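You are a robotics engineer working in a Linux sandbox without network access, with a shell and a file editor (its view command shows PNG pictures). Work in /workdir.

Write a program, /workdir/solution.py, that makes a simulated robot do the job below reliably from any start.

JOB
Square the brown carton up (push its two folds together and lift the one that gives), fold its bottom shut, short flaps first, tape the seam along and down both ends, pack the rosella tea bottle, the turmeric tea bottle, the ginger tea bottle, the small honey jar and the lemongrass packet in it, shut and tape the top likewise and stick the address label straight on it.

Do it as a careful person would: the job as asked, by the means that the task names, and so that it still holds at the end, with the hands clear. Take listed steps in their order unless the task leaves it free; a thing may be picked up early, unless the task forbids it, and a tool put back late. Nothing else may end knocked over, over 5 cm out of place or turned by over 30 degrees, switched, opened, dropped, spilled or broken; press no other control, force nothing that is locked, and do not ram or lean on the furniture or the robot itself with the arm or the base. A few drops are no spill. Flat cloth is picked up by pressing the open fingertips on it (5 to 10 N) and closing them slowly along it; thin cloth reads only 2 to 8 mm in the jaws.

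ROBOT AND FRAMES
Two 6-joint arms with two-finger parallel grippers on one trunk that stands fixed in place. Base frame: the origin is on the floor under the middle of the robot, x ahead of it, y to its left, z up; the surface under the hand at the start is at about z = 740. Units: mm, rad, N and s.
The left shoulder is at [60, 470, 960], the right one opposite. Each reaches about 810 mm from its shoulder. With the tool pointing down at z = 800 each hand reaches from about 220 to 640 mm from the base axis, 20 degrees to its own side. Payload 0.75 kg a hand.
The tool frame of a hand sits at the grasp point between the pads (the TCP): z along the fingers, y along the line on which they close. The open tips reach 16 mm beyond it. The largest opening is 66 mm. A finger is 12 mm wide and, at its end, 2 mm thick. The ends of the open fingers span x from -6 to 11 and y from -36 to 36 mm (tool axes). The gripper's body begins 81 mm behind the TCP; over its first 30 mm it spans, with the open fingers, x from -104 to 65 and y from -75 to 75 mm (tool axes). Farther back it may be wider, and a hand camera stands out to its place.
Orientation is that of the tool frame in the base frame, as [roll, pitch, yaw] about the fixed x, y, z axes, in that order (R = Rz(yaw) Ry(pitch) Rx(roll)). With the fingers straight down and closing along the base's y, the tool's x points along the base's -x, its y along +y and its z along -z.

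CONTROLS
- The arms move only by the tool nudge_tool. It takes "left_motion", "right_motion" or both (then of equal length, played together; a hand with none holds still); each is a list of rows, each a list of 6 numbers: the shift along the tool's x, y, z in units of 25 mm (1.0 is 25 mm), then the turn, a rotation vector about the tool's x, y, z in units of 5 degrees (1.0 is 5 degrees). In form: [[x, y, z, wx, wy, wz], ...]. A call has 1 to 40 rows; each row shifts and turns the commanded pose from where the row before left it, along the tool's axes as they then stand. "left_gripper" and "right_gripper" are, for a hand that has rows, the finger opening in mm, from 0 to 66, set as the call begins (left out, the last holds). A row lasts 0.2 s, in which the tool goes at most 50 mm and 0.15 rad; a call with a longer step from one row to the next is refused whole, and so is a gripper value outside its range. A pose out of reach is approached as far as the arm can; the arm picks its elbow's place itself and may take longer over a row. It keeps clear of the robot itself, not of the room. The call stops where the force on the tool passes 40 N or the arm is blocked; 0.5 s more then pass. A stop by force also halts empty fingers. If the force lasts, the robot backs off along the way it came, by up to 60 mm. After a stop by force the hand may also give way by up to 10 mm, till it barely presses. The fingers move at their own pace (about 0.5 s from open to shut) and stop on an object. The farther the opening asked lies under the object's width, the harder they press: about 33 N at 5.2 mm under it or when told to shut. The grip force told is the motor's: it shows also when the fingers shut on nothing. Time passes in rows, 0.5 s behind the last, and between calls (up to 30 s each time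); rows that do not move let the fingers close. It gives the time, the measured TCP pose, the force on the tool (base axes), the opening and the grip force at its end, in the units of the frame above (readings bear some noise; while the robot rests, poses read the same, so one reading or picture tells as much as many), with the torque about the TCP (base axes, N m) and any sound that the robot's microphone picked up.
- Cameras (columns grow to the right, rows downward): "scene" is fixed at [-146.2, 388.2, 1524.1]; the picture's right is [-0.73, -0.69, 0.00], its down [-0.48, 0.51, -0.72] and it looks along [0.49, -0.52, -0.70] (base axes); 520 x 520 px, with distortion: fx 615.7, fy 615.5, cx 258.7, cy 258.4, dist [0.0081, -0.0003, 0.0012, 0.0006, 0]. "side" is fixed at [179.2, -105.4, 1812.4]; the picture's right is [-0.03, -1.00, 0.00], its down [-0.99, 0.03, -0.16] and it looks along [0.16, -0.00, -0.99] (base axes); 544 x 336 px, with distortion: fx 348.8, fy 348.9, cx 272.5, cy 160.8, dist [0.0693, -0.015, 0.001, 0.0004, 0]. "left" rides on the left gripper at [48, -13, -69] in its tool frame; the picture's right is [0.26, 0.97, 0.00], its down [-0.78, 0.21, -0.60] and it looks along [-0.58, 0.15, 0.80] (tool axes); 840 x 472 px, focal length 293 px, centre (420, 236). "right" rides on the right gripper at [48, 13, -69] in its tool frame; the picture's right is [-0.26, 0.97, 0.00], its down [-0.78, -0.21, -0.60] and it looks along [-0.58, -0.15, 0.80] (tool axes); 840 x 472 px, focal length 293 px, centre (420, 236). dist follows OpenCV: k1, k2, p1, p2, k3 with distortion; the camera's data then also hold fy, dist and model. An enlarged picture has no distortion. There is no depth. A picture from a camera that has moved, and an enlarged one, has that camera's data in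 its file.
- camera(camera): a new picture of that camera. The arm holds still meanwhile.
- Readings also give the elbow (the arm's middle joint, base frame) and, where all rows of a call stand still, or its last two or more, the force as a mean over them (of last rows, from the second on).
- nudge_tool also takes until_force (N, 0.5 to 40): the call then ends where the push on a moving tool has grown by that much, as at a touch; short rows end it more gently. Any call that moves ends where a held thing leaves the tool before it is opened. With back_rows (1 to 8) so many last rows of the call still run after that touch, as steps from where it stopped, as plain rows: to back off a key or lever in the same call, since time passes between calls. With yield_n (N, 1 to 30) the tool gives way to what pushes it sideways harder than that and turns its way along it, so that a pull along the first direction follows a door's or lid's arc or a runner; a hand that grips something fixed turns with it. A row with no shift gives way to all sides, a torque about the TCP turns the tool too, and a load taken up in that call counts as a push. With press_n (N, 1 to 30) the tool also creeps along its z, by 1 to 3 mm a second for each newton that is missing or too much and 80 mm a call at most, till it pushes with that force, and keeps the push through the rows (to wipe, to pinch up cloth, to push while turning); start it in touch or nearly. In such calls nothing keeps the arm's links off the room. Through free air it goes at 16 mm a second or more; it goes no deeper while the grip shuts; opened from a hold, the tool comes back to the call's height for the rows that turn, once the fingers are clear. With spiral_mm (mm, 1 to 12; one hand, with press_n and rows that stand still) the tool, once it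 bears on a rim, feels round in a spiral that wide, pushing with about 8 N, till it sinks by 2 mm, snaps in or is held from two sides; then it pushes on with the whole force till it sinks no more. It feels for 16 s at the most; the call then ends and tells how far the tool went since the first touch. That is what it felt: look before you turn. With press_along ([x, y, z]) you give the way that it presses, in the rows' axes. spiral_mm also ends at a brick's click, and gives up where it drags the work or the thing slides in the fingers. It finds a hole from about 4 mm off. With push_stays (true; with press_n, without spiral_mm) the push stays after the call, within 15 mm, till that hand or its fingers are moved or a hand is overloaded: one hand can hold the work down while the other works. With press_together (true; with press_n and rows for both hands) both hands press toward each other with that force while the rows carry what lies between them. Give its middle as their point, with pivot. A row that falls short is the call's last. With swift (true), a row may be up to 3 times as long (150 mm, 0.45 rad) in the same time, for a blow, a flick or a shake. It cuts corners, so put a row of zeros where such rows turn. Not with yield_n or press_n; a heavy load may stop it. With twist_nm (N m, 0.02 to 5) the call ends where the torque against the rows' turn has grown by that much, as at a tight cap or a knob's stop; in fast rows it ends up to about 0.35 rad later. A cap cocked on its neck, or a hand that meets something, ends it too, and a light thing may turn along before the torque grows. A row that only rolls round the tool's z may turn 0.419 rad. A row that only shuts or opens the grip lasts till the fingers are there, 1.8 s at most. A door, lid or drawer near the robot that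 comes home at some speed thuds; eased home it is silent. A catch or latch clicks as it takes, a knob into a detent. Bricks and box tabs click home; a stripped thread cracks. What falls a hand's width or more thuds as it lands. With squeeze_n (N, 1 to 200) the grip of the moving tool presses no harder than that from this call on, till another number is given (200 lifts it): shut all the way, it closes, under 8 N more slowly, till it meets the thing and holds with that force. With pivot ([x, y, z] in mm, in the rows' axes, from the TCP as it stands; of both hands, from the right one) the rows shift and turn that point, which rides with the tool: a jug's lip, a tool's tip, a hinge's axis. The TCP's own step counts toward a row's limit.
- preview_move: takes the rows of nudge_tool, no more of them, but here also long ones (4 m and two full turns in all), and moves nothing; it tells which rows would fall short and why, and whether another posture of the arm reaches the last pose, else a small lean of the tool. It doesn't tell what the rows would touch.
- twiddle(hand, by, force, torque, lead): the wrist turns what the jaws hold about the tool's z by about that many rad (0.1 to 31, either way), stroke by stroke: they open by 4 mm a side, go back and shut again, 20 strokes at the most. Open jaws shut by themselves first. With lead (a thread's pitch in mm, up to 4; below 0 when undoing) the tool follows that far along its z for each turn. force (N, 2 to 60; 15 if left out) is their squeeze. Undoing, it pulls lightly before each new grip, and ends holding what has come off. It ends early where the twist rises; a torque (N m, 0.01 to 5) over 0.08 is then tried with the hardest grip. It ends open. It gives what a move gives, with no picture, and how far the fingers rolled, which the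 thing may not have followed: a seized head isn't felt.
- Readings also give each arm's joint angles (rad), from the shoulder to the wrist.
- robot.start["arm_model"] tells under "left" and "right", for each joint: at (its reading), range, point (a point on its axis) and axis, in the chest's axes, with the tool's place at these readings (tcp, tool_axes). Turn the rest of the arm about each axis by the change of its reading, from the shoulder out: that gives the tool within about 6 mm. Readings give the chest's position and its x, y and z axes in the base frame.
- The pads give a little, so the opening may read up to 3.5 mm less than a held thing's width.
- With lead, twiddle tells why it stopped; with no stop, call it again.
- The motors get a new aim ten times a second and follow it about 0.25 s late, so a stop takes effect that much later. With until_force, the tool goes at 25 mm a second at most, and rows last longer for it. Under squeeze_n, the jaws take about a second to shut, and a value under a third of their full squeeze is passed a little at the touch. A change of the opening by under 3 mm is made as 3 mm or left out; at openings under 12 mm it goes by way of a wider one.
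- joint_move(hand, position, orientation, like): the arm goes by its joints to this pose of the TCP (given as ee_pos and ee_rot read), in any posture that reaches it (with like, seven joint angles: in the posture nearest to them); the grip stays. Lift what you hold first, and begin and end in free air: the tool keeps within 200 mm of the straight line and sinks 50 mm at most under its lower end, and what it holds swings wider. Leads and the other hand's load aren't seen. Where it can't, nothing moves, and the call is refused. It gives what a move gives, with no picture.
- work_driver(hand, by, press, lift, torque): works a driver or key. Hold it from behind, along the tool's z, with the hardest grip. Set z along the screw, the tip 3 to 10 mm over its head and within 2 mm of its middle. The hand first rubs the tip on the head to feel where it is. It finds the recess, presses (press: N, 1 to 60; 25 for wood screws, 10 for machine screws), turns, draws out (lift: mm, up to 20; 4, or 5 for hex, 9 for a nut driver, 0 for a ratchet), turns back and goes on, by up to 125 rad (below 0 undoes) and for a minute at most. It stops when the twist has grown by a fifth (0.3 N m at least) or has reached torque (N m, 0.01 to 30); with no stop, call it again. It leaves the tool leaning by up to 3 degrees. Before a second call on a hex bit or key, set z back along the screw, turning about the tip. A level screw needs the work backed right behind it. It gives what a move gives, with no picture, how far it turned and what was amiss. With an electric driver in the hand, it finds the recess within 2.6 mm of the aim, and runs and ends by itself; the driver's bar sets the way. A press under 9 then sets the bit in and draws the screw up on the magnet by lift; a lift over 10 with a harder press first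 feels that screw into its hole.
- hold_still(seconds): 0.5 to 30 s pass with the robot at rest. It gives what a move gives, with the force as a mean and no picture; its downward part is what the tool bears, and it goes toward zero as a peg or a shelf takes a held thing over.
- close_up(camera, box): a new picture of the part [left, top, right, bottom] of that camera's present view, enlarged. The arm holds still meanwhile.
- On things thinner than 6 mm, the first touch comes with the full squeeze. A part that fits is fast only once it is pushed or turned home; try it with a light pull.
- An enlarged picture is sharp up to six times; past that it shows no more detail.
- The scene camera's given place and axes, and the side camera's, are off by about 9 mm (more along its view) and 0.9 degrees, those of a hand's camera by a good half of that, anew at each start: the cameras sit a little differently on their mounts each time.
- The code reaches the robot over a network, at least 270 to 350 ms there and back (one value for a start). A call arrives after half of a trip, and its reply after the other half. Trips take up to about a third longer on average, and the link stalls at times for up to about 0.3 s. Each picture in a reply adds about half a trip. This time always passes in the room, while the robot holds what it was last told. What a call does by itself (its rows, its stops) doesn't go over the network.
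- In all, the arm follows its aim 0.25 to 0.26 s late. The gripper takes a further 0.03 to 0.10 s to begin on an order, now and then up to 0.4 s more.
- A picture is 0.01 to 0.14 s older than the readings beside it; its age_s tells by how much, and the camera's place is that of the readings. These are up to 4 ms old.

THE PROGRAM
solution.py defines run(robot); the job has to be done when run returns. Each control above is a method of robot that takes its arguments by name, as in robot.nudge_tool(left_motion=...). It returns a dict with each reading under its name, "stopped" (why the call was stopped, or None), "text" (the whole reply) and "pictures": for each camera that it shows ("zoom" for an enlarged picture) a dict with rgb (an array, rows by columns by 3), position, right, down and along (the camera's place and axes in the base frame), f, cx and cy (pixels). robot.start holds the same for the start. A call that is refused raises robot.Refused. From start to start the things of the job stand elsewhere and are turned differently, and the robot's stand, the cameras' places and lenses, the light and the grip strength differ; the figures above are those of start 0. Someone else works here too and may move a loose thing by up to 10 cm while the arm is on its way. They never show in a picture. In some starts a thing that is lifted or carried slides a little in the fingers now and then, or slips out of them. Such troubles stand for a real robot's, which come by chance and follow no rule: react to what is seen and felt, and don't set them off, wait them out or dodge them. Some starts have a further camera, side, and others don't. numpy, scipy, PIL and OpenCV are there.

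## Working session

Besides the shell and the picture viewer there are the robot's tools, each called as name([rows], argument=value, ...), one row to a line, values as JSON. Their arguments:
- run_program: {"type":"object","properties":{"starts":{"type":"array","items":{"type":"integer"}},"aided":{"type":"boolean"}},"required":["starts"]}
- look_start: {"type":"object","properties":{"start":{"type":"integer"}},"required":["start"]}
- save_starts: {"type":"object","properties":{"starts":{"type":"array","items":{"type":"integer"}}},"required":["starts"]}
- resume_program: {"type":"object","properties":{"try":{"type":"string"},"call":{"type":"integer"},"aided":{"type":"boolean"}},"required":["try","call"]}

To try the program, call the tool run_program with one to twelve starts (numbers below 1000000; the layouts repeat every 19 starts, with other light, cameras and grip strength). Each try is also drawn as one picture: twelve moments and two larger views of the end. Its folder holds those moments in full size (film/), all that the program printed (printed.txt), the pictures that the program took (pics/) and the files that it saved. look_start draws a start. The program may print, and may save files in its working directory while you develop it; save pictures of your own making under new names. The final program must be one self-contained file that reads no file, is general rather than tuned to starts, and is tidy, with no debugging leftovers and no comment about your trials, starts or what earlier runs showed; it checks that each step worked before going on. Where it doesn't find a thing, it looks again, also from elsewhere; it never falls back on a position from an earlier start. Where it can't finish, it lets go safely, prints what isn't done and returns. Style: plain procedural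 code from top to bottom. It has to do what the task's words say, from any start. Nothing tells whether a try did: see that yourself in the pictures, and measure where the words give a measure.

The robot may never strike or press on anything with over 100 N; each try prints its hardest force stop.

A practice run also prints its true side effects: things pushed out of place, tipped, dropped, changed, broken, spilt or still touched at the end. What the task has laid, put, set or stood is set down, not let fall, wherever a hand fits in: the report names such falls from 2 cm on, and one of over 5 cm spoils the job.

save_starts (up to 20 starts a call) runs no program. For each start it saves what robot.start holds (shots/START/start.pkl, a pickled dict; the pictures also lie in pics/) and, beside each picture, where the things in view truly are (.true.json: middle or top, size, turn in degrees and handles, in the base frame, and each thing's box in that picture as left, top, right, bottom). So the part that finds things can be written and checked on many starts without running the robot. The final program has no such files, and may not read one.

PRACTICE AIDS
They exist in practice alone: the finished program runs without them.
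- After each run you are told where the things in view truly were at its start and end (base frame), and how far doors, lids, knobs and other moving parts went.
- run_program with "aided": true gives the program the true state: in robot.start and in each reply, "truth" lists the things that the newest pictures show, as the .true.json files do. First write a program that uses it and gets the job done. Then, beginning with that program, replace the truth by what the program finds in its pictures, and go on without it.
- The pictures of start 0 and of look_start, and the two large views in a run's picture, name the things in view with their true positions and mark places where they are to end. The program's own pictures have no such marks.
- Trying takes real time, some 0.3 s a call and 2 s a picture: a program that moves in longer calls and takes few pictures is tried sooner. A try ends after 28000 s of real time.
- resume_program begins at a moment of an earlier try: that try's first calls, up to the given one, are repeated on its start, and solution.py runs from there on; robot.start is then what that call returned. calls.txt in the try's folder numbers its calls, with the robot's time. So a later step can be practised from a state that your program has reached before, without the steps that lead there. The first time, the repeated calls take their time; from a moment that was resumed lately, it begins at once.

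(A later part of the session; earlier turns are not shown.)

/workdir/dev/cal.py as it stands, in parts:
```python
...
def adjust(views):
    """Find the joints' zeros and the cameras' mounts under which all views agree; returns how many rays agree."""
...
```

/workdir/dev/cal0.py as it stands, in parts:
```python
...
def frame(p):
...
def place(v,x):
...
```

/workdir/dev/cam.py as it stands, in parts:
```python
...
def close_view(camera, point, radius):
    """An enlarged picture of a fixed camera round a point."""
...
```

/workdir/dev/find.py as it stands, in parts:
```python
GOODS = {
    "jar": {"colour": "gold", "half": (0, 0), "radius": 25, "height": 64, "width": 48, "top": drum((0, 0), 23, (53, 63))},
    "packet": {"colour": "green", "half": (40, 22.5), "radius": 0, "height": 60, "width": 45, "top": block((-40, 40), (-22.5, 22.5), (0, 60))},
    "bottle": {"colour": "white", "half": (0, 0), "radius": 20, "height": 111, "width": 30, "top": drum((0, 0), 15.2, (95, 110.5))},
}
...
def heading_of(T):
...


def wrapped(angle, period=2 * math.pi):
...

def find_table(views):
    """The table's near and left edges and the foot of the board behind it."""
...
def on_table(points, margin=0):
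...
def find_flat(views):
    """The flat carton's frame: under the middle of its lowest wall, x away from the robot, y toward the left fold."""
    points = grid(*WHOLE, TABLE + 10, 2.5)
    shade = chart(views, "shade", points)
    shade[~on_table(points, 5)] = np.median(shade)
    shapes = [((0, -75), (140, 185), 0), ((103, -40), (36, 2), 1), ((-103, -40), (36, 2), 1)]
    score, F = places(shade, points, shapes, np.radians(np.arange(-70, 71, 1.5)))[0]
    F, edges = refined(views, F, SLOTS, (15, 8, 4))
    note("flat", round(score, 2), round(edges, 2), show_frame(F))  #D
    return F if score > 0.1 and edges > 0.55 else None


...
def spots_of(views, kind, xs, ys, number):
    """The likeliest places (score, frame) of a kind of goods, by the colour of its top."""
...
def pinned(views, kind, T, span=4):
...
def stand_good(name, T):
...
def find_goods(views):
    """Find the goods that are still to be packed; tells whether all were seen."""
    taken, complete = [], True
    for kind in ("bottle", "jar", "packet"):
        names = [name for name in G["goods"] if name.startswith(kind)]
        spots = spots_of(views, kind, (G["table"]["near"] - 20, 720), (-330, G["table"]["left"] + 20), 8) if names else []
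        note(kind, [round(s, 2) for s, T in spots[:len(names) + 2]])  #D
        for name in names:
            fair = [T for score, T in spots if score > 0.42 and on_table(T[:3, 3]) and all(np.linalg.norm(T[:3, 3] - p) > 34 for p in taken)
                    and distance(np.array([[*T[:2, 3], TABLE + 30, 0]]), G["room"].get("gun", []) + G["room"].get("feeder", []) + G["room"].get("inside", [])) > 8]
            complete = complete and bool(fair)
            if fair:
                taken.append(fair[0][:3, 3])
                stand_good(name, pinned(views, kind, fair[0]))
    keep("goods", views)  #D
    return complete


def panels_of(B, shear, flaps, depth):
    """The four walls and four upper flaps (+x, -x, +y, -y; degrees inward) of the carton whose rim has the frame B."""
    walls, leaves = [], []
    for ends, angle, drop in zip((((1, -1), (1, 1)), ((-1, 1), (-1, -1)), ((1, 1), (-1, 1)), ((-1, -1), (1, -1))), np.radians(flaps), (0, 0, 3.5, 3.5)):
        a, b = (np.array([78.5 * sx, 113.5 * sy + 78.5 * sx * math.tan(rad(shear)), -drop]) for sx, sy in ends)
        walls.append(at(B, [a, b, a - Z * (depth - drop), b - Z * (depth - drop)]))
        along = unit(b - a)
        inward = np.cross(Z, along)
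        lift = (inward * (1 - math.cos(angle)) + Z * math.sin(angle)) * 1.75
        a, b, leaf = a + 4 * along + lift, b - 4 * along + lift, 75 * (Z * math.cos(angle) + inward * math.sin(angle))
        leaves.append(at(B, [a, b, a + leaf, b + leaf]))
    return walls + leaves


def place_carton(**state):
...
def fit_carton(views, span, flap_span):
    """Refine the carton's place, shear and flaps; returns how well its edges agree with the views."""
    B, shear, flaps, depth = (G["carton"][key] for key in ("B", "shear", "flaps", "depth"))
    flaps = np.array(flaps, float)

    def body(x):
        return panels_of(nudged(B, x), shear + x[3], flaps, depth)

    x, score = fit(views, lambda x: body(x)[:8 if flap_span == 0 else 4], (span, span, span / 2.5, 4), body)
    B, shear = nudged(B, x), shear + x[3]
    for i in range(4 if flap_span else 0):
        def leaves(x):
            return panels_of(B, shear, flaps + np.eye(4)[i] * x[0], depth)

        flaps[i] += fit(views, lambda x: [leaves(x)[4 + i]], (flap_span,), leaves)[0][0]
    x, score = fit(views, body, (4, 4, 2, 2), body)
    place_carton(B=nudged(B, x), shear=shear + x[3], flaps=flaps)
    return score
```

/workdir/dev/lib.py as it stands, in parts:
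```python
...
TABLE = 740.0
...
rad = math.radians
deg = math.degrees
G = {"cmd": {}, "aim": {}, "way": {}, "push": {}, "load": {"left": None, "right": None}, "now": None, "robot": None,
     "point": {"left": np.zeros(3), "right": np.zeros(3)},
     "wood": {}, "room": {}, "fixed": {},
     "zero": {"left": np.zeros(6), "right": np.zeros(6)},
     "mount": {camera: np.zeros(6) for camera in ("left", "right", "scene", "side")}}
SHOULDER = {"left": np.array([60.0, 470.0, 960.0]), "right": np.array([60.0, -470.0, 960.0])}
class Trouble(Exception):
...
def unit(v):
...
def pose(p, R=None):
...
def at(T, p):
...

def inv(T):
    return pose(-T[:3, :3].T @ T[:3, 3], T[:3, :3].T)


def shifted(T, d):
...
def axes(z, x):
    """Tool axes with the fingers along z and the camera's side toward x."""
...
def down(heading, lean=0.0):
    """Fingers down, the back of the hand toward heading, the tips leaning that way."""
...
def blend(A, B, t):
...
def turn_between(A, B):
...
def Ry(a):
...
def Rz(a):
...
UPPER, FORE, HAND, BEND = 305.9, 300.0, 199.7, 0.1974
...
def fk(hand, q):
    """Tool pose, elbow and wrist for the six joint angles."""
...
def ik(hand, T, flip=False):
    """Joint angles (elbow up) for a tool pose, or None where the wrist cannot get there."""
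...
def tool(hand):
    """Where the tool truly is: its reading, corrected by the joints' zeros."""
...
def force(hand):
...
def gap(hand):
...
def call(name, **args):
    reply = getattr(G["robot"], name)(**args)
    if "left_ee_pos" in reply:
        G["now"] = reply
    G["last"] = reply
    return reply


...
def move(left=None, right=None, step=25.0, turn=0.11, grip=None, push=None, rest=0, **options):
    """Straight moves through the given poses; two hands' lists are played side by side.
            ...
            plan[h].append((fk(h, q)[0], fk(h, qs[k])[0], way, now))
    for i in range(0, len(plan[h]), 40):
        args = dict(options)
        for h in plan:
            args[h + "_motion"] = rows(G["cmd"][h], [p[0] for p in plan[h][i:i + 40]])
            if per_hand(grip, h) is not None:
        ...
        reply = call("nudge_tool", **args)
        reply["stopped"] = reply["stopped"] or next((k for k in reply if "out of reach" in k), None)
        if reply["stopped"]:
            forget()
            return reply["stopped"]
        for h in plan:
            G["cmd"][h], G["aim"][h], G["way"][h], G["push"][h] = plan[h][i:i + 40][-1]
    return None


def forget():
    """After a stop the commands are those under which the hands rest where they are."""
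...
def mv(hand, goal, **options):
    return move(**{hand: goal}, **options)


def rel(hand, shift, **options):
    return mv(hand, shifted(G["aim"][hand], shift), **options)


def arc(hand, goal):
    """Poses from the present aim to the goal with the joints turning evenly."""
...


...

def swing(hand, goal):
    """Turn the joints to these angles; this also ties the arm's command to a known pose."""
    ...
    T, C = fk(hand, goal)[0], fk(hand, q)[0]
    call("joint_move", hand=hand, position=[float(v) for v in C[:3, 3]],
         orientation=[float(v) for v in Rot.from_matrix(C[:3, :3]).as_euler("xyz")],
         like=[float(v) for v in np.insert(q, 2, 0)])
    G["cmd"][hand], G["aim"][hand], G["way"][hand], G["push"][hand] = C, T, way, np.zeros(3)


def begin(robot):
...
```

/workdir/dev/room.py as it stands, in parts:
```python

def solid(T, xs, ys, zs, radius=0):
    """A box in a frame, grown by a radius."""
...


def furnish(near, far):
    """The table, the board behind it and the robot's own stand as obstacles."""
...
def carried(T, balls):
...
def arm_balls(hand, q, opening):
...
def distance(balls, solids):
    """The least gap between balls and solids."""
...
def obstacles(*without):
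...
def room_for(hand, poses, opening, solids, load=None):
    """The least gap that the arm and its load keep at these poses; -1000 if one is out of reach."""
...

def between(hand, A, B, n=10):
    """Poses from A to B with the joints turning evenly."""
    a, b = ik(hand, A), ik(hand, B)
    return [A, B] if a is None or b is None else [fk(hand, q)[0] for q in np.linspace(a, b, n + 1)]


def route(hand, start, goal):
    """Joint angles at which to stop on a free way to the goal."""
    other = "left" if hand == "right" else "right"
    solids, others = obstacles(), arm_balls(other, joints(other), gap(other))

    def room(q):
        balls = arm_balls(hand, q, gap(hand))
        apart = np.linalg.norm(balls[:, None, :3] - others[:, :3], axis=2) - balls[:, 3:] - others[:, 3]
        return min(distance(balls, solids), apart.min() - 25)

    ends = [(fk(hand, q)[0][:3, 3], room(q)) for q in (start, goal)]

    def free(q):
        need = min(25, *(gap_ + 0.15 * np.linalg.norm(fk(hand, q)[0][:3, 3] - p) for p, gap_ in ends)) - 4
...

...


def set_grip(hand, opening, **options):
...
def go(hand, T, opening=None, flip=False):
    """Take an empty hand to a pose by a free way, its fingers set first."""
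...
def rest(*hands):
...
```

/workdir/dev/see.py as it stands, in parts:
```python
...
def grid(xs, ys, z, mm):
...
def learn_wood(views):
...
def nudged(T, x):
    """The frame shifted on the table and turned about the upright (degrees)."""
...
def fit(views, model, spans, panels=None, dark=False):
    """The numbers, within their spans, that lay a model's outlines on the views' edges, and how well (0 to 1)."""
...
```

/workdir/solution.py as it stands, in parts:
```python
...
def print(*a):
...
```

View /tmp/a.png

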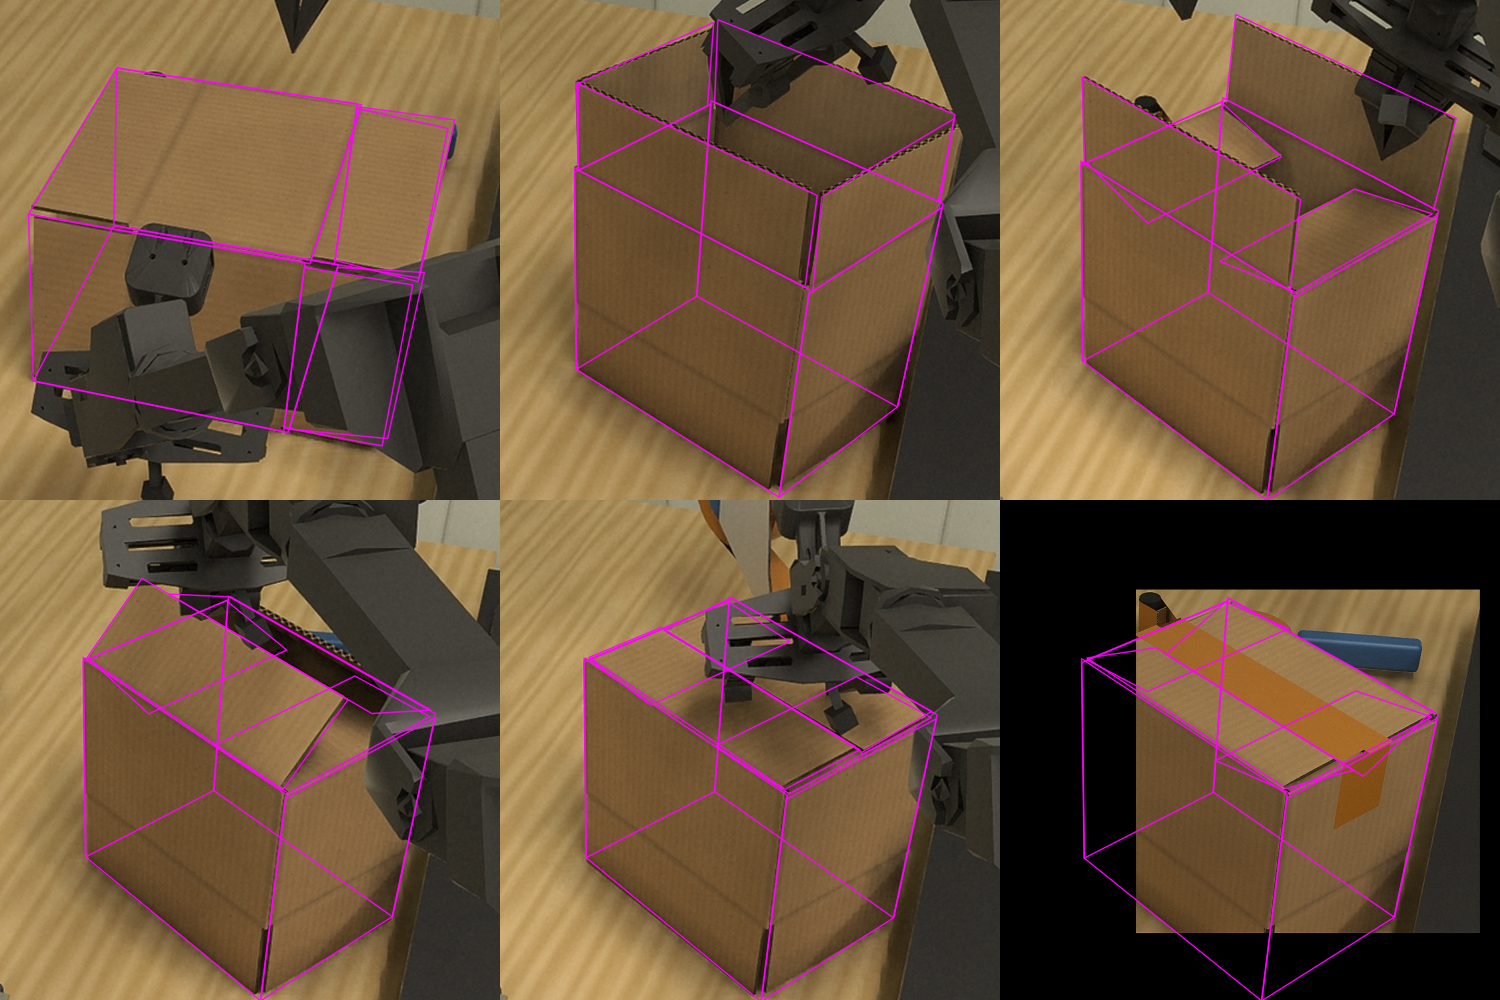

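```bash
cd /workdir/dev
python3 - <<'E'
p='/workdir/dev/lib.py'; s=open(p).read()
s=s.replace('''        reply["stopped"] = reply["stopped"] or next((k for k in reply if "out of reach" in k), None)
        if reply["stopped"]:
            forget()
            return reply["stopped"]
''','''        stopped = reply["stopped"] or next((k for k in reply if "out of reach" in k), None)
        if stopped:
            forget()
            raise Trouble(f"a move was stopped ({stopped})")
''').replace('''plan[h][i:i + 40][-1]
    return None
''','''plan[h][i:i + 40][-1]
''').replace("    return move(**{hand: goal}, **options)","    move(**{hand: goal}, **options)").replace("    return mv(hand, shifted(","    mv(hand, shifted(")
s=s.replace('''    call("joint_move", hand=hand, position=[float(v) for v in C[:3, 3]],
         orientation=[float(v) for v in Rot.from_matrix(C[:3, :3]).as_euler("xyz")],
         like=[float(v) for v in np.insert(q, 2, 0)])
''','''    reply = call("joint_move", hand=hand, position=[float(v) for v in C[:3, 3]],
                 orientation=[float(v) for v in Rot.from_matrix(C[:3, :3]).as_euler("xyz")],
                 like=[float(v) for v in np.insert(q, 2, 0)])
    if reply["stopped"]:
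        forget()
        raise Trouble(f"a move was stopped ({reply['stopped']})")
''')
s=s.replace('''    reply = getattr(G["robot"], name)(**args)
''','''    try:
        reply = getattr(G["robot"], name)(**args)
    except G["robot"].Refused as why:
        raise Trouble(f"a call was refused ({why})")
''')
a=s.index("def arc(hand, goal):"); b=s.index("def swing(")
s=s[:a]+'''def between(hand, A, B, n=10):
    """Poses from A to B with the joints turning evenly."""
    a, b = ik(hand, A), ik(hand, B)
    return [A, B] if a is None or b is None else [fk(hand, q)[0] for q in np.linspace(a, b, n + 1)]


def settle(hand, T, mask=(1, 1, 1), tolerance=1.0):
    """Go to a pose and correct the aim by the readings; returns the aim's offset."""
    offset = np.zeros(3)
    for _ in range(3):
        mv(hand, shifted(T, offset), step=6)
        miss = (T[:3, 3] - tool(hand)[:3, 3]) * mask
        if np.abs(miss).max() < tolerance:
            break
        offset += miss
    return offset


'''+s[b:]
s=s.replace('''def inv(T):''','''def raised(T, height):
    return shifted(T, Z * height)


def inv(T):''')
s=s.replace('''"wood": {}, "room": {}, "fixed": {},''','''"wood": {}, "room": {}, "fixed": {}, "goods": {},''')
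open(p,'w').write(s)
p='/workdir/dev/room.py'; s=open(p).read()
a=s.index("def between("); b=s.index("def route(")
s=s[:a]+s[b:]
s=s.replace('''def solid(T,''','''REST = {"left": pose([360, 430, 1000], down(rad(-80), rad(20))), "right": pose([360, -440, 1080], down(rad(80), rad(20)))}


def solid(T,''',1)
s+='''

def withdraw(*hands):
    """Back the hands out along their fingers and upward, as far as they can."""
    for hand in hands:
        back = -G["aim"][hand][:3, 2]
        for shift in (40 * back + 30 * Z, 40 * back, 20 * back):
            if ik(hand, shifted(G["aim"][hand], shift)) is not None:
                rel(hand, shift, step=10)
                break


def tip_at(point, R, end=(4, 0, 16)):
    """The pose with the fingers' ends at a point."""
    return pose(np.asarray(point, float) - R @ end, R)


def bearing(hand, point):
    return math.atan2(point[1] - SHOULDER[hand][1], point[0] - SHOULDER[hand][0])
'''
open(p,'w').write(s)
p='/workdir/dev/find.py'; s=open(p).read()
s=s.replace("np.array([78.5 * sx, 113.5 * sy + 78.5 * sx * math.tan(rad(shear)), -drop])","np.array([78.5 * sx * math.cos(rad(shear)), 113.5 * sy + 78.5 * sx * math.sin(rad(shear)), -drop])")
s=s.replace('''        flaps[i] += fit(views, lambda x: [leaves(x)[4 + i]], (flap_span,), leaves)[0][0]
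''','''        turn, edges = fit(views, lambda x: [leaves(x)[4 + i]], (flap_span,), leaves)
        flaps[i] += turn[0] if edges > 0.35 else 0
''')
s=s.replace('''    return F if score > 0.1 and edges > 0.55 else None''','''    if score < 0.1 or edges < 0.55:
        return None
    G["room"]["flat"] = [solid(F, (-141, 141), (-260, 110), (0, 12))]
    return F''')
s=s.replace('''    keep("goods", views)  #D
    return complete''','''    return G["goods"] if complete else None''').replace('"""Find the goods that are still to be packed; tells whether all were seen."""','"""The frames of the goods that are still to be packed, if all of them are seen."""')
open(p,'w').write(s)
import pickle,numpy as np
exec(open('/workdir/dev/e14.py').read().split('def run')[0])
def fmt(h): 
    r=['('+', '.join(f'{v+0:g}' for v in q)+')' for q in TOUR[h][:19]]
    return ',\n        '.join(', '.join(r[i:i+3]) for i in range(0,19,3))
open('/workdir/dev/s1.py','w').write(f'''

TOUR = {{
    "left": [
        {fmt('left')}],
    "right": [
        {fmt('right')}],
}}
'''+'''LOOKOUTS = [("right", pose([400, -600, 1020], down(rad(80), rad(-10)))), ("left", pose([330, 130, 1080], down(rad(-50), rad(-10)))),
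            ("right", pose([330, -170, 1130], down(rad(50), rad(10)))), ("left", pose([400, 300, 1040], down(rad(-20), rad(-15))))]


def views_of(point, radius, hands=SHOULDER):
    return [close_view(camera, point, radius) for camera in G["fixed"]] + [picture(hand) for hand in hands]


def calibrate():
    """Show the hands' cameras the table from many postures and correct the arms' readings by them."""
    furnish(175, 560)
    G["room"]["unknown"] = [solid(np.eye(4), (0, 900), (-900, 600), (TABLE, 870))]
    for hand in SHOULDER if tool("left")[1, 3] < -tool("right")[1, 3] else ("right", "left"):
        go(hand, fk(hand, TOUR[hand][0])[0], 66)
    views = []
    for stop in zip(*TOUR.values()):
        move(*[between(hand, G["aim"][hand], fk(hand, q)[0], 30) [1:] for hand, q in zip(TOUR, stop)], step=36, turn=0.12)
        views += [picture(hand) for hand in SHOULDER]
    go(*LOOKOUTS[0])
    views.append(picture("right"))
    rest()
    for camera in ("scene", "side"):
        try:
            views.append(picture(camera))
            G["fixed"][camera] = views[-1]
        except Trouble:
            pass
    views += views_of([650, -200, 850], 300) + views_of([400, 50, 770], 300, ()) + views_of([380, -400, 750], 300, ())
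    agreeing = adjust(views)
    note("calibrated", agreeing, {h: np.degrees(z).round(1) for h, z in G["zero"].items()})  #D
    if agreeing < 300:
        raise Trouble("the cameras' pictures do not agree")
    G["aim"] = {hand: tool(hand) for hand in SHOULDER}
    learn_wood(views)
    find_table(views)
    return views


def sought(finder, what, views):
    """What a finder makes of the views; where it finds nothing, the hands look from elsewhere too."""
    for hand, lookout in LOOKOUTS + [(None, None)]:
        found = finder(views)
        keep(what, views)  #D
        if found is not None:
            rest()
            return found
        if hand:
            rest(*[h for h in SHOULDER if h != hand])
            go(hand, lookout, 66)
            views = views + [picture(hand)]
    raise Trouble(f"the {what} cannot be seen")


def survey():
    views = calibrate()
    G["goods"] = dict.fromkeys(["jar", "packet", "bottle 1", "bottle 2", "bottle 3"])
    G["gun"], G["label"] = sought(find_gun, "tape gun", views), sought(find_label, "label", views)
    G["flat"] = sought(find_flat, "flat carton", views)
    sought(find_goods, "goods", views)
    del G["room"]["unknown"]
    G["work"] = pose([max(355, G["table"]["near"] + 105), -160, TABLE], Rz(rad(68)))
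    fit_frame()  #D


def look_for_goods():
    rest()
    sought(find_goods, "goods", views_of([400, 80, 790], 330))
    audit_goods()  #D


def kind_of(name):
    return GOODS[name.split()[0]]


def good_balls(name):
    """Balls that cover a good, in its own frame."""
    good = kind_of(name)
    r = good["radius"] or 27
    return np.array([(x, 0, z, r) for x in (-good["half"][0] / 2, good["half"][0] / 2) for z in np.linspace(r - 4, good["height"] - r, 4)])


def opening_for(name):
    return min(66, kind_of(name)["width"] + 24)


def grips(hand, name, depth, leans=(0, 12, 24, 36, 48), along=0, T=None):
    """Poses in which the hand can take a good by its top, the best first."""
    T, solids, found = G["goods"][name] if T is None else T, obstacles(name, "table"), []
    radial = bearing(hand, T[:3, 3])
    for heading in heading_of(T) + np.array([0, math.pi]) if name == "packet" else radial + np.radians(np.arange(-120, 121, 15)):
        for lean in leans:
            P = pose(T[:3, 3] + Rz(heading) @ [along, 0, kind_of(name)["height"] - depth], down(heading, rad(lean)))
            room = room_for(hand, [raised(P, h) for h in (0, 20, 45, 80)], opening_for(name), solids)
            if room > 4:
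                found.append((abs(wrapped(heading - radial)) * 2 + lean / 8 - min(room, 18), P))
    return [P for _, P in sorted(found, key=lambda f: f[0])]


def take(hand, name, P):
    """Close on a good after a last look at it; returns the hand's pose in the good's frame."""
    T, good, kind = G["goods"][name], kind_of(name), name.split()[0]
    above = TABLE + good["height"] + 26 - P[2, 3]
    go(hand, raised(P, 80), opening_for(name))
    offset = settle(hand, raised(P, above), (1, 1, 0), 1.5)
    view = picture(hand)
    score, seen = spots_of([view], kind, T[0, 3] + [-70, 70], T[1, 3] + [-70, 70], 1)[0] if False else spots_of([view], kind, T[0, 3] + np.array([-64, 64]), T[1, 3] + np.array([-64, 64]), 1)[0]
    seen = pinned([view], kind, seen)
    shift, turn = seen[:3, 3] - T[:3, 3], wrapped(heading_of(seen) - heading_of(T), math.pi) * (kind == "packet")
    note("last look", name, round(score, 2), shift[:2], round(deg(turn), 1)); keep("last " + name, [view])  #D
    if score < 0.3 or np.linalg.norm(shift) > 7 or abs(turn) > rad(8):
        raise Trouble(f"the {kind} is not where it was")
    T, P = nudged(T, [*shift[:2], deg(turn)]), nudged(T, [*shift[:2], deg(turn)]) @ inv(T) @ P
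    mv(hand, [raised(shifted(P, offset), above - 6), shifted(P, offset)], step=6)
    rel(hand, [0, 0, 0], grip=0, rest=6, squeeze_n=22)
    st("took " + name, [hand])  #D
    if abs(gap(hand) - good["width"]) > 6:
        set_grip(hand, opening_for(name))
        raise Trouble(f"the {kind} is not in the jaws")
    return inv(T) @ tool(hand)


def set_down(hand, Q, opening):
    """Lower what the hand holds till it stands, open gently and rise off it."""
    mv(hand, raised(Q, 12), step=12)
    mv(hand, raised(Q, -1.5), step=3)
    st("set", [hand])  #D
    width = gap(hand)
    rel(hand, [0, 0, 0], grip=0, rest=4, squeeze_n=3)
    set_grip(hand, min(66, width + 5))
    set_grip(hand, opening)
    mv(hand, raised(Q, 40), step=8)


def carry_path(hand, name, P, spot):
    """The lowest free way on which a good, held in pose P, gets to a spot; None if there is none."""
    T, solids, width = G["goods"][name], obstacles(name, "table"), kind_of(name)["width"]
    Q, load = spot @ inv(T) @ P, carried(inv(P) @ T, good_balls(name))
    if room_for(hand, [raised(Q, h) for h in (0, 20, 45, 80)], opening_for(name), solids) < 6:
        return None
    need = min(15, room_for(hand, [P], width, solids, load) - 2, room_for(hand, [Q], width, solids, load) - 2)
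    for lift in (30, 90, 135):
        path = between(hand, raised(P, lift), raised(Q, lift), 12)
        if room_for(hand, [raised(P, lift / 2)] + path + [raised(Q, lift / 2)], width, solids, load) > need:
            return path + [Q]
    return None


def transfer_plan(hand, name, spots):
    for P in grips(hand, name, 7)[:12]:
        for spot in spots:
            path = carry_path(hand, name, P, spot)
            if path:
                return P, path, spot
    raise Trouble(f"no way is free for the {name.split()[0]}")


def transfer(hand, name, spots):
    """Stand a good on the first of the spots that the hand can take it to."""
    P, path, spot = transfer_plan(hand, name, spots)
    note("transfer", name, show_frame(G["goods"][name]), "->", show_frame(spot), "lift", round(path[0][2, 3] - P[2, 3]), "lean", round(deg(math.acos(-P[2, 2]))))  #D
    Q = spot @ take(hand, name, P)
    try:
        rel(hand, [0, 0, path[0][2, 3] - P[2, 3]], step=10)
        mv(hand, path[1:-1], step=15)
        set_down(hand, Q, opening_for(name))
    except Trouble:
        st("trouble", [hand]); audit_goods(True)  #D
        if abs(gap(hand) - kind_of(name)["width"]) < 6:
            withdraw(hand)
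            mv(hand, path[0], step=12)
            set_down(hand, P, opening_for(name))
        raise
    stand_good(name, spot)
    mv(hand, raised(Q, 80))
    audit_goods(True)  #D


def free_spots(name, xs, ys, cost, busy):
    """Frames, the cheapest first, in which a good would stand clear of the other things and of the busy balls."""
    solids, T, found = obstacles(name, "table"), G["goods"][name], []
    points = grid(xs, ys, TABLE, 15).reshape(-1, 3)
    for p in points[on_table(points, 45)]:
        column = np.array([(*p[:2], TABLE + z, 44 if name == "packet" else 25) for z in (25, 55, 85)])
        room = distance(column, solids)
        if room > 15 and not in_the_way(name, pose(p), busy, 22 + 22 * (name == "packet")):
            found.append((cost(p) - min(room, 50), p))
    turns = np.radians([0, 45, -45, 90, -90])
    return [pose(p, Rz(turn) @ T[:3, :3]) for _, p in sorted(found, key=lambda f: f[0])[:40] for turn in turns]


def in_the_way(name, T, busy, margin):
    good = kind_of(name)
    (a, b), r = good["half"], good["radius"]
    return len(busy) > 0 and distance(busy, [solid(T, (-a, a), (-b, b), (0, good["height"] - 0.65 * r), r)]) < margin


def make_room(busy):
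    """Stand the goods that are in the way of the coming moves aside."""
    for _ in range(12):
        names = [name for name, T in G["goods"].items() if in_the_way(name, T, busy, 14)]
        if not names:
            return
        name = max(names, key=lambda n: G["goods"][n][1, 3] + 1000 * bool(grips("left", n, 7)))
        start = G["goods"][name][:3, 3]
        try:
            transfer("left", name, free_spots(name, (200, 600), (60, 440), lambda p: 0.08 * np.linalg.norm(p - start), busy))
            if len(names) > 1:
                continue
        except Trouble as why:
            note("TROUBLE", why)  #D
            withdraw("left")
        look_for_goods()
    raise Trouble("the goods cannot be stood aside")
''')
s=open('/workdir/dev/s1.py').read()
s=s.replace("spots_of([view], kind, T[0, 3] + [-70, 70], T[1, 3] + [-70, 70], 1)[0] if False else spots_of([view], kind, T[0, 3] + np.array([-64, 64]), T[1, 3] + np.array([-64, 64]), 1)[0]","spots_of([view], kind, *(T[:2, 3:] + [-64, 64]), 1)[0]").replace("30) [1:]","30)[1:]")
open('/workdir/dev/s1.py','w').write(s)
E
cat > s2.py <<'E'


CORNER = (-6, 0, 16)
# Opening of the tube and tilt of its lowest wall, lean of the left and the right hand (degrees), squeeze (N), share of the way made.
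SQUEEZE = ((30, 4, 18, 22, 14, 0.13), (45, 6, 28, 20, 11, 0.33), (60, 6, 40, 20, 8, 0.57), (75, 6, 46, 20, 6, 0.8), (84, 4, 50, 20, 5, 1))
OVERBEND = 134
WALLS, STILTS, UPRIGHT = 131, 207, 138


def folds(opening, tilt):
    """The left and the right fold in the flat carton's frame."""
    a, c = rad(tilt), rad(opening - tilt)
    return np.array([0, 220 * math.cos(a) - 110, 220 * math.sin(a)]), np.array([0, -150 * math.cos(c) - 110, 150 * math.sin(c)])


def fold_hands(F, points, leans, turn):
    """Both hands, fingers shut, with their leading corners at two points of the carton's frame."""
    return [F @ tip_at(p, down(heading, rad(lean)), CORNER) for p, lean, heading in zip(points, leans, (rad(turn - 90), rad(90)))]


def lying_frame(F, shear):
    """The rim's frame of the opened tube that lies in the flat carton's frame F."""
    return F @ pose([-WALLS / 2, 78.5 * math.sin(rad(shear)), 78.5 * math.cos(rad(shear))], Ry(-math.pi / 2))


def tube_balls(B, shear):
    panels = panels_of(B, shear, (0, 0, 0, 0), STILTS)
    return np.array([[*(a + (b - a) * u + (c - a) * v), 3] for a, b, c, _ in panels for u in np.linspace(0, 1, 9) for v in np.linspace(0, 1, 5)])


def flat_balls(F):
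    points = grid((-140, 141), (-260, 111), 8, 20).reshape(-1, 3) + [0, 5, 0]
    return np.c_[at(F, points), np.full(len(points), 6)]


def fixtures():
    return obstacles("table", "flat", "carton", "inside", *GOODS)


def opened_poses(F0, F1, turn):
    """Both hands' poses from the flat carton in F0 to the opened tube in F1."""
    first = fold_hands(F0, ([0, 115, 2], [0, -270, 2]), (12, 22), turn)
    later = [fold_hands(blend(F0, F1, share), folds(opening, tilt), leans, turn) for opening, tilt, *leans, _, share in SQUEEZE]
    return list(zip([raised(T, 60) for T in first], first, *later))


def pinch_pose(B, tilt=0, back=0):
    """The left hand on the free edge of the upper long flap."""
    R = Ry(rad(tilt)) @ axes([0, -math.sin(rad(40)), -math.cos(rad(40))], Y)
    return B @ pose([76.8, 45, 65], R) @ pose([0, 0, -back])


def tipped(B, degrees):
    """The lying tube's frame when it is tipped over its far lower edge."""
    edge = B @ pose([-78.5, 0, -STILTS])
    return edge @ pose([0, 0, 0], Ry(rad(degrees))) @ inv(edge) @ B


def standing_path(B):
    """The tube's frames from tipped up to standing at the work place, with the most room that the left arm's reach allows."""
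    middle, best = pose([0, 0, -WALLS / 2]), (-1000, None)
    first, last, yaw = tipped(B, 25) @ middle, raised(G["work"], STILTS) @ middle, math.atan2(-B[0, 1], B[1, 1])
    for late in (1, 2, 4, 0.5):
        path = []
        for s in np.linspace(0, 1, 13)[1:]:
            tip = rad(25 + 65 * min(1, s * 1.2))
            C = pose(blend(first, last, s)[:3, 3], Rz(yaw + (heading_of(G["work"]) - yaw) * s ** late) @ Ry(tip - math.pi / 2))
            C[2, 3] = TABLE + 141.5 * math.sin(tip) + 78.5 * math.cos(tip) + 18
            wrist = at(pinch_pose(C @ inv(middle)), [0, 0, -HAND]) - SHOULDER["left"]
            C[:2, 3] -= unit(wrist[:2]) * max(0, np.linalg.norm(wrist[:2]) - math.sqrt(594 ** 2 - wrist[2] ** 2))
            path.append(C @ inv(middle))
        room = min(distance(np.vstack([tube_balls(C, 0) for C in path]), fixtures()), room_for("left", [pinch_pose(C) for C in path], 4, fixtures()))
        best = max(best, (min(room, 25), path), key=lambda b: b[0])
    return best


def squaring_plan():
    """Where the flat carton is best opened, where the tube is to end, and how the left hand is turned for it."""
    solids, nearest, ends, starts = fixtures(), max(322, G["table"]["near"] + 95), [], []
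    for x in nearest + np.array([0, 15, 30]):
        for y in range(-290, -209, 10):
            for turn in (0, 15, 30):
                F = pose([x, y, TABLE])
                left, right = opened_poses(F, F, turn)
                room = min(room_for("left", left[-1:], 0, solids), room_for("right", right[-1:], 0, solids),
                           distance(tube_balls(lying_frame(F, OVERBEND - 90), OVERBEND - 90), solids),
                           room_for("left", [pinch_pose(lying_frame(shifted(F, [0, -10, 0]), -4), 25, back) for back in (0, 50)], 36, solids) + 10)
                ends.append((min(room, 20) - turn / 15 - abs(y + 240) / 20 - (x - nearest) / 30, F, turn))
    _, F1, turn = max(ends, key=lambda e: e[0])
    for x in nearest + np.arange(-5, 80, 10):
        for y in range(-250, -69, 10):
            F = pose([x, y, TABLE])
            room = min(flat_room(F, F1, turn), 2 + min(flat_room(shifted(F, d), F1, turn) for d in ([8, -8, 0], [0, 10, 0])))
            starts.append((min(room, 20) - abs(x - F1[0, 3]) / 20 - np.linalg.norm(F[:3, 3] - G["flat"][:3, 3]) / 40, F))
    note("plan", round(max(e[0] for e in ends), 1), round(max(s[0] for s in starts), 1), show_frame(max(starts, key=lambda s: s[0])[1]), show_frame(F1), turn)  #D
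    return max(starts, key=lambda s: s[0])[1], F1, turn


def flat_room(F0, F1, turn):
    solids, (left, right) = fixtures(), opened_poses(F0, F1, turn)
    return min(distance(flat_balls(F0), solids) + 4, room_for("left", left[:4], 0, solids), room_for("right", right[:4], 0, solids))


def drag_path(F, goal):
    """Frames through which the flat carton slides to the goal; it only turns while it slides."""
    solids, best = fixtures(), (-1000, None)
    need = 220 * abs(wrapped(heading_of(goal) - heading_of(F)))
    for dx in range(-90, 91, 30):
        for dy in range(-90, 91, 30):
            via = shifted(blend(F, goal, 0.5), [dx, dy, 0])
            path = [blend(a, b, t) for a, b in ((F, via), (via, goal)) for t in (0.25, 0.5, 0.75, 1)]
            spots = np.array([at(C, [0, -130, 0]) for C in [F] + path])
            length = np.linalg.norm(np.diff(spots, axis=0), axis=1).sum()
            room = min(distance(np.vstack([flat_balls(C) for C in path[1:]]), solids), spots[:, 0].min() - G["table"]["near"] - 70)
            best = max(best, (min(room, 15) - abs(length - need) / 25, path), key=lambda b: b[0])
    return best[1]


def busy_balls(plan):
    """Balls that cover the room which opening the carton, standing it up and working on it take."""
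    F0, F1, turn = plan
    F, B = G["flat"], raised(G["work"], UPRIGHT)
    drag = [] if fit_to_open(F, plan) else drag_path(F, F0)
    left = list(opened_poses(F0 if drag else F, F1, turn)[0]) + [pivot_pose(raised(G["work"], 92), back) for back in (0, 35)]
    balls = [flat_balls(C) for C in drag] + [arm_balls("left", ik("left", T), 0) for T in left]
    balls += [tube_balls(C, 0) for C in standing_path(lying_frame(F1, 0))[1]] + [tube_balls(lying_frame(F1, OVERBEND - 90), OVERBEND - 90)]
    return np.vstack(balls + [[(*at(B, [120, y, -70]), 45) for y in range(-100, 101, 40)]])


def fit_to_open(F, plan):
    _, F1, turn = plan
    return abs(heading_of(F)) < rad(7) and -12 < F[0, 3] - F1[0, 3] < 80 and flat_room(F, F1, turn) > min(8, flat_room(*plan) - 5)


def look_for_flat():
    rest()
    G["flat"] = sought(find_flat, "flat carton", views_of(at(G["flat"], [0, -75, 0]), 300))
    audit_carton("flat")  #D


def drag(goal):
    """Slide the flat carton toward the goal under the right hand's open fingertips."""
    F = G["flat"]
    R = F[:3, :3].T @ down(bearing("right", at(F, [0, -130, 0])))
    go("right", F @ tip_at([0, -130, 60], R), 66)
    mv("right", F @ tip_at([0, -130, 22], R), step=12)
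    mv("right", F @ tip_at([0, -130, 9], R), step=3)
    rel("right", [0, 0, 0], push=[0, 0, -8], rest=3)
    mv("right", [C @ tip_at([0, -130, 9], R) for C in drag_path(F, goal)], push=[0, 0, -8], step=6, turn=0.03)
    st("dragged", ["right"])  #D
    rel("right", [0, 0, 0], rest=2)
    rel("right", [0, 0, 60], step=10)
    G["flat"] = goal
    look_for_flat()


def touch(hand, T, depth):
    """Lower onto the table, which is expected in pose T; returns the pose in which the hand lies on it."""
    mv(hand, raised(T, 14), step=15)
    mv(hand, raised(T, -depth), step=3)
    return raised(T, tool(hand)[2, 3] - T[2, 3])


def open_tube(F1, turn):
    """Push the two folds together, lift the right one, and bend the tube past square so that it stays so."""
    F, R = G["flat"], G["flat"][:3, :3]
    left, right = fold_hands(F, ([0, 115, 0], [0, -270, 0]), (12, 22), turn)
    go("left", raised(left, 60), 0)
    go("right", raised(right, 60), 0)
    left, right = raised(touch("left", left, 4), -2), raised(touch("right", right, 2), 4.5)
    right = shifted(right, settle("right", shifted(right, R @ [0, 5, 0]), tolerance=0.6) + R @ [0, 22, 0])
    mv("right", right, step=3)
    for push in (9, 18):
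        move(left, right, push={"left": R @ [0, -0.85 * push, -7], "right": R @ [0, push, 0]}, rest=2)
    mv("right", shifted(right, R @ [0, 3, 35]), push=R @ [0, 18, 0], step=3)
    st("lifted"); cs()  #D
    offsets = np.array([at(inv(F) @ tool(hand), CORNER) for hand in SHOULDER]) - folds(16.4, 0)
    if abs(offsets[0, 1] - offsets[1, 1] - 4) > 14:
        raise Trouble("the fingertips did not catch the carton's folds")
    for opening, tilt, *leans, push, share in SQUEEZE:
        left, right = fold_hands(blend(F, F1, share), offsets + folds(opening, tilt), leans, turn)
        squeeze = unit(at(left, CORNER) - at(right, CORNER)) * push
        move(left, right, push={"left": -squeeze, "right": squeeze}, step=8, turn=0.04)
        st(opening); cs()  #D
    for opening, push in ((88, [0, 4, -12]), (100, [0, 3, -12]), (115, [0, 2, -11]), (OVERBEND, [0, 0, -9]), (115, [0, 0, -4]), (100, [0, 0, -1]), (88, [0, 0, 0])):
        if opening == 100 and push[1]:
            rel("left", [0, 30, 40], step=10)
            rel("left", [0, 75, 110], step=15)
        mv("right", fold_hands(F1, offsets + folds(opening, 0), (50, 20), turn)[1], push=push, step=8, rest=3 * (opening == OVERBEND))
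        st(opening, ["right"]); cs()  #D
    rel("right", [0, -25, 25], step=8)
    del G["room"]["flat"]
    place_carton(B=lying_frame(shifted(F1, offsets.mean(0) * [1, 1, 0]), -2), shear=-2, flaps=(0, 0, 0, 0), depth=STILTS)


def look_at_carton(span, flap_span=0, hands=SHOULDER):
    """Measure the opened carton anew, in a wider search if it is not where it should be."""
    views, believed = views_of(at(G["carton"]["B"], [0, 0, -50]), 240, hands), dict(G["carton"])
    keep("carton", views)  #D
    for search in (span, 45, 100):
        place_carton(**believed)
        score = fit_carton(views, search, flap_span)
        audit_carton(f"carton {score:.2f}")  #D
        if score > 0.36:
            return G["carton"]["B"]
    raise Trouble("the carton is not seen in the shape that it should have")


def square_up():
    plan = squaring_plan()
    for _ in range(7):
        make_room(busy_balls(plan))
        if not fit_to_open(G["flat"], plan):
            drag(plan[0])
            continue
        try:
            open_tube(*plan[1:])
        except Trouble as why:
            note("TROUBLE", why)  #D
            withdraw(*SHOULDER)
            look_for_flat()
            continue
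        rest("right", "left")
        look_at_carton(25)
        return
    raise Trouble("the carton does not open")


def stand_up():
    """Pinch the upper bottom flap, turn the tube upright and set it on its top flaps at the work place."""
    B, goal = G["carton"]["B"], raised(G["work"], STILTS)
    room, path = standing_path(B)
    note("standing room", round(room, 1))  #D
    go("left", pinch_pose(B, 25, 50), 36)
    mv("left", pinch_pose(B, 25), step=8)
    rel("left", [0, 0, 0], grip=0, rest=8, squeeze_n=6)
    st("pinch", ["left"]); cs()  #D
    mv("left", [pinch_pose(tipped(B, a), 25 - a) for a in (5, 10, 15, 20, 25)], step=8)
    set_grip("left", 0, squeeze_n=200)
    st("tipped", ["left"]); cs()  #D
    if not 0.8 < gap("left") < 7:
        raise Trouble("the flap is not in the jaws")
    G["load"]["left"] = (1.1, [0, 0, 110])
    mv("left", [pinch_pose(C) for C in path], step=12, turn=0.07)
    st("carried", ["left"]); cs()  #D
    aim = goal
    for _ in range(3):
        mv("left", pinch_pose(raised(aim, 10)), step=8)
        mv("left", pinch_pose(raised(aim, -2)), step=4)
        place_carton(B=goal, shear=-3)
        seen = look_at_carton(25, hands=["right"])
        if np.linalg.norm(seen[:2, 3] - goal[:2, 3]) < 6 and turn_between(seen, goal) < rad(2.5):
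            break
        rel("left", [0, 0, 12], step=4)
        aim = goal @ inv(seen) @ aim
    G["load"]["left"] = None
    set_grip("left", 30)
    mv("left", G["aim"]["left"] @ pose([0, 0, -60]), step=10)
    rest("left")
    look_at_carton(12, 15)


def pivot_pose(C, back=0):
    """The left hand's shut fingertips on the axis about which the carton is turned over."""
    return C @ tip_at([78.5 + back, 0, 10], down(rad(205), rad(52)), (2, 0, 15))
E
cat > dbg.py <<'E'


import time, pickle, json, builtins, copy
_log = open("log.txt", "w")
np.set_printoptions(precision=1, suppress=True, linewidth=220)
def note(*a):
    builtins.print(*[round(float(x), 2) if isinstance(x, (float, np.floating)) else x for x in a], file=_log, flush=True)
def show_frame(T): return f"({T[0,3]:.0f},{T[1,3]:.0f},{deg(math.atan2(-T[0,1],T[1,1])):.0f})"
REC, KEPT, TRUTH = [], [], {}
G["n"] = 0
def state():
    return copy.deepcopy({k: ({c: {a: b for a, b in w.items() if a not in ("rgb", "truth")} for c, w in v.items()} if k == "fixed" else v) for k, v in G.items() if k not in ("robot", "now", "last")})
_call = call
def call(name, **args):
    if REC and name not in ("camera", "close_up") or REC and REC[-1]["name"] not in ("camera", "close_up"): REC[-1]["G"] = state()
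    r = _call(name, **args)
    G["n"] += 1
    REC.append({"name": name, "args": args, "n": G["n"], "reply": {k: v for k, v in r.items() if k not in ("pictures", "text")}})
    for t in r.get("truth", []): TRUTH[t["name"]] = dict(t, n=G["n"])
    return r
_picture = picture
def picture(camera, box=None):
    v = _picture(camera, box); v["file"] = f"{G['n']:03d}_{'zoom' if box else camera}"; return v
def truth(name=None, age=0):
    F, d = G.get("frame", np.eye(4)), {}
    for n, t in TRUTH.items():
        if t["n"] < G["n"] - age: continue
        d[n] = t = dict(t)
        for k in ("centre", "top"):
            if t.get(k) is not None and np.ndim(t[k]) == 1: t[k] = at(F, t[k]).round(1)
        if t.get("yaw") is not None: t["yaw"] = round(t["yaw"] + deg(math.atan2(F[1, 0], F[0, 0])), 1)
    return d if name is None else d.get(name) or next((t for n, t in d.items() if n.endswith(name)), None)
def keep(tag, views):
    KEPT.append({"tag": tag, "n": G["n"], "views": [{k: v for k, v in w.items() if k != "rgb"} for w in views], "G": state(), "truth": truth(age=6)})
def st(tag="", hands=("left", "right")):
    s = f"{tag} #{G['n']} t={G['now']['time_s']:.0f}"
    for h in hands:
        T = tool(h); s += f" |{h[0]} {T[:3,3].round().astype(int)} e={(T[:3,3]-G['aim'][h][:3,3]).round().astype(int)} F={force(h).round().astype(int)} g={gap(h):.1f}"
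    if G["now"].get("heard"): s += f" <{G['now']['heard']}>"
    note(s)
def cs(tag=""):
    d = truth(); s = "   " + tag; c = d.get("brown carton")
    if c: s += f" C={np.array(c['centre']).astype(int)} {c['yaw']:g}/{c['tilt']}"
    for n, t in sorted(d.items()):
        if t.get("now") and abs(t["now"]) > 2 and "back wall" not in n and "carton" in n:
            w = n.split()[2:]; s += " " + w[0][0] + w[1][0] + f"={t['now']:.0f}"
    note(s)
def _goods(age): return {n: t for n, t in truth(age=age).items() if n.endswith(("bottle", "jar", "packet"))}
def fit_frame():
    if not TRUTH: return
    mine = np.array([T[:2, 3] for T in G["goods"].values()] + [G["label"][:2, 3]])
    a = np.array([t["centre"][:2] for n, t in truth(age=99).items() if n.endswith(("bottle", "jar", "packet", "address label"))], float)
    b = mine[np.linalg.norm(mine - a[:, None], axis=2).argmin(1)]; A, B = a - a.mean(0), b - b.mean(0)
    t = math.atan2((A[:, 0] * B[:, 1] - A[:, 1] * B[:, 0]).sum(), (A * B).sum()); G["frame"] = pose([*b.mean(0), 0], Rz(t)) @ pose([*-a.mean(0), 0])
    g = truth("tape gun", 99)
    note("frame", round(deg(t), 1), b.mean(0) - a.mean(0), "resid", np.linalg.norm(at(G["frame"], np.c_[a, 0 * a[:, 0]])[:, :2] - b, axis=1).max(), {k: int(v) for k, v in G["table"].items()}, "gun", g and (g["centre"][:2] - G["gun"][:2, 3], round(g["yaw"] - deg(heading_of(G["gun"])), 1)))
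    audit_carton("flat", 99)
def audit_goods(recent=False):
    mine = np.array([T[:2, 3] for T in G["goods"].values()]).reshape(-1, 2); out = []
    for n, t in _goods(6).items():
        d = np.linalg.norm(mine - t["centre"][:2], axis=1).min() if len(mine) else 99
        if d > 2.5 or t.get("tilt", 0) > 3:
            if "carton" in G and np.abs(at(inv(G["carton"]["B"]), t["centre"])[:2]).max() < 110 and abs(at(inv(G["carton"]["B"]), t["centre"])[0]) < 78: continue
            out.append(f"{n.split()[0]} {t['centre'].round()} tilt {t.get('tilt')} off {d:.0f}")
    if out: note("   GOODS OFF", *out)
def audit_carton(tag, age=6):
    d = truth(age=age); c = d.get("brown carton")
    if tag == "flat":
        if c: note("   flat off", G["flat"][:2, 3] - c["centre"][:2], round(deg(heading_of(G["flat"])) - c["yaw"] - 90, 1))
        return
    k = G["carton"]; B = k["B"]; s = f"{tag} #{G['n']} {show_frame(B)} shear {k['shear']:.0f} flaps {np.round(k['flaps']).astype(int)}"
    if c:
        g = lambda n: (d.get("brown carton " + n) or {}).get("now")
        th = g("left wall") or g("right wall") or 90; side = 1 if k["depth"] > 200 else -1
        root = at(B, [-76.8 * side * math.cos(rad(k["shear"])), -76.8 * side * math.sin(rad(k["shear"])), -65.5])
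        w = "bottom" if side > 0 else "top"
        s += f" | off {root - c['centre']} yaw {deg(wrapped(math.atan2(-B[0,1],B[1,1]) - rad(c['yaw'] + 90), math.pi)):.1f} th {th:.0f} {[g(n + ' ' + w + ' flap') for n in (('back', 'front') if side > 0 else ('front', 'back')) + (('left', 'right') if side > 0 else ('left', 'right'))]}"
    note(s)
E
cat > tail.py <<'E'


_run = run
def run(robot):
    for t in robot.start.get("truth", []): TRUTH[t["name"]] = dict(t, n=G["n"])
    try:
        _run(robot)
    except Exception:
        import traceback
        note("CRASH", [l.strip()[:150] for l in traceback.format_exc().splitlines() if not set(l) <= set(" ~^") and 'File' not in l][3:], G.get("why"))
    note("END", G["n"], round(G["now"]["time_s"]))
    if REC: REC[-1]["G"] = state()
    pickle.dump(REC, open("rec.pkl", "wb")); pickle.dump(KEPT, open("kept.pkl", "wb"))
E
cat > build.sh <<'E'
#!/bin/sh
# usage: build.sh [res.py] exp.py  -> solution.py (dev build)
cd /workdir/dev; cat lib.py cam.py cal.py see.py room.py find.py s[0-9].py dbg.py "$@" tail.py > ../solution.py; python3 -m py_compile ../solution.py
E
cat > e35.py <<'E'
def run(robot):
    begin(robot); survey(); square_up(); stand_up()
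E
./build.sh e35.py && echo built; sed -n 1,30p s1.py
```

```text
built


TOUR = {
    "left": [
        (0.68, -0.02, 1.79, 0, 1.37, 0.16), (1.12, 0.3, 0.87, 0.07, 2.04, 0.69), (-0.26, 0.4, 1.69, 0.63, 1.96, -0.51),
        (1.22, 0.1, 0.98, -0.69, 1.53, -2.04), (1.07, 0.07, 2.42, -1.96, 0.99, 0.02), (0.84, 0.75, 0.78, -0.29, 1.87, -1.54),
        (0.96, 0.26, 1.87, -0.58, 0.39, -1.32), (0.68, -0.45, 2.53, 0.41, 0.43, -1.86), (-0.51, -0.35, 2.54, 1.03, 0.96, -2.21),
        (-0.51, 0.25, 2.14, 0.76, 1.8, -2.19), (-0.28, 0.46, 1.74, 1.08, 1.59, -1.65), (0.39, -0.24, 2.44, 1.7, 1.16, -0.75),
        (0.98, 0.13, 2.01, 0.9, 0.49, 0.06), (0.55, -0.77, 2.46, 1.4, 0.55, 0.25), (0.8, 0.26, 2.02, 1.68, 0.51, -0.47),
        (-0.59, -0.4, 2.54, 1.09, 1.65, 0.91), (-0.28, -0.21, 2.68, 1.83, 0.6, 1.63), (1.17, -0.15, 1.43, -0.42, 1.12, 2.44),
        (0.42, 0.66, 0.68, 1.16, 1.83, 1.59)],
    "right": [
        (0.68, -0.02, 1.79, 0, 1.37, 0.16), (1.2, 0.17, 1, -0.45, 1.93, 0.12), (1.07, 0.03, 2.05, -1.82, 0.54, -1.25),
        (1.22, 0.36, 1.58, -0.69, 1.35, -0.95), (-0.3, 0.47, 1.44, 0.62, 1.98, -1.09), (-0.54, -0.68, 2.5, 0.55, 0.89, -1.82),
        (-0.34, -0.64, 1.97, 0.75, 1.42, -2.53), (1.16, 0.24, 0.83, -0.76, 1.53, -1.84), (1.16, 0.46, 0.74, -1.01, 1.97, -1.91),
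        (-0.8, -0.09, 2.57, 1, 1.52, -0.68), (-0.7, -0.08, 2.64, 1.38, 1.49, -0.31), (-0.7, -0.48, 2.26, 1.06, 1.76, 0.57),
        (0.61, 0.37, 1.85, 1.62, 0.62, 0.03), (0.68, -0.51, 2.28, 1.46, 0.35, 0.96), (-0.7, -0.2, 2.5, 0.9, 1.15, 2.37),
        (0.83, -0.58, 2.36, 0.04, 0.78, 1.68), (0.85, 0.11, 2.09, -0.89, 0.34, 2.59), (0.51, -0.62, 2.02, 0.69, 0.76, 1.08),
        (0.09, 0.36, 0.77, 1.4, 1.92, 1.84)],
}
LOOKOUTS = [("right", pose([400, -600, 1020], down(rad(80), rad(-10)))), ("left", pose([330, 130, 1080], down(rad(-50), rad(-10)))),
            ("right", pose([330, -170, 1130], down(rad(50), rad(10)))), ("left", pose([400, 300, 1040], down(rad(-20), rad(-15))))]


def views_of(point, radius, hands=SHOULDER):
    return [close_view(camera, point, radius) for camera in G["fixed"]] + [picture(hand) for hand in hands]


def calibrate():
    """Show the hands' cameras the table from many postures and correct the arms' readings by them."""
```

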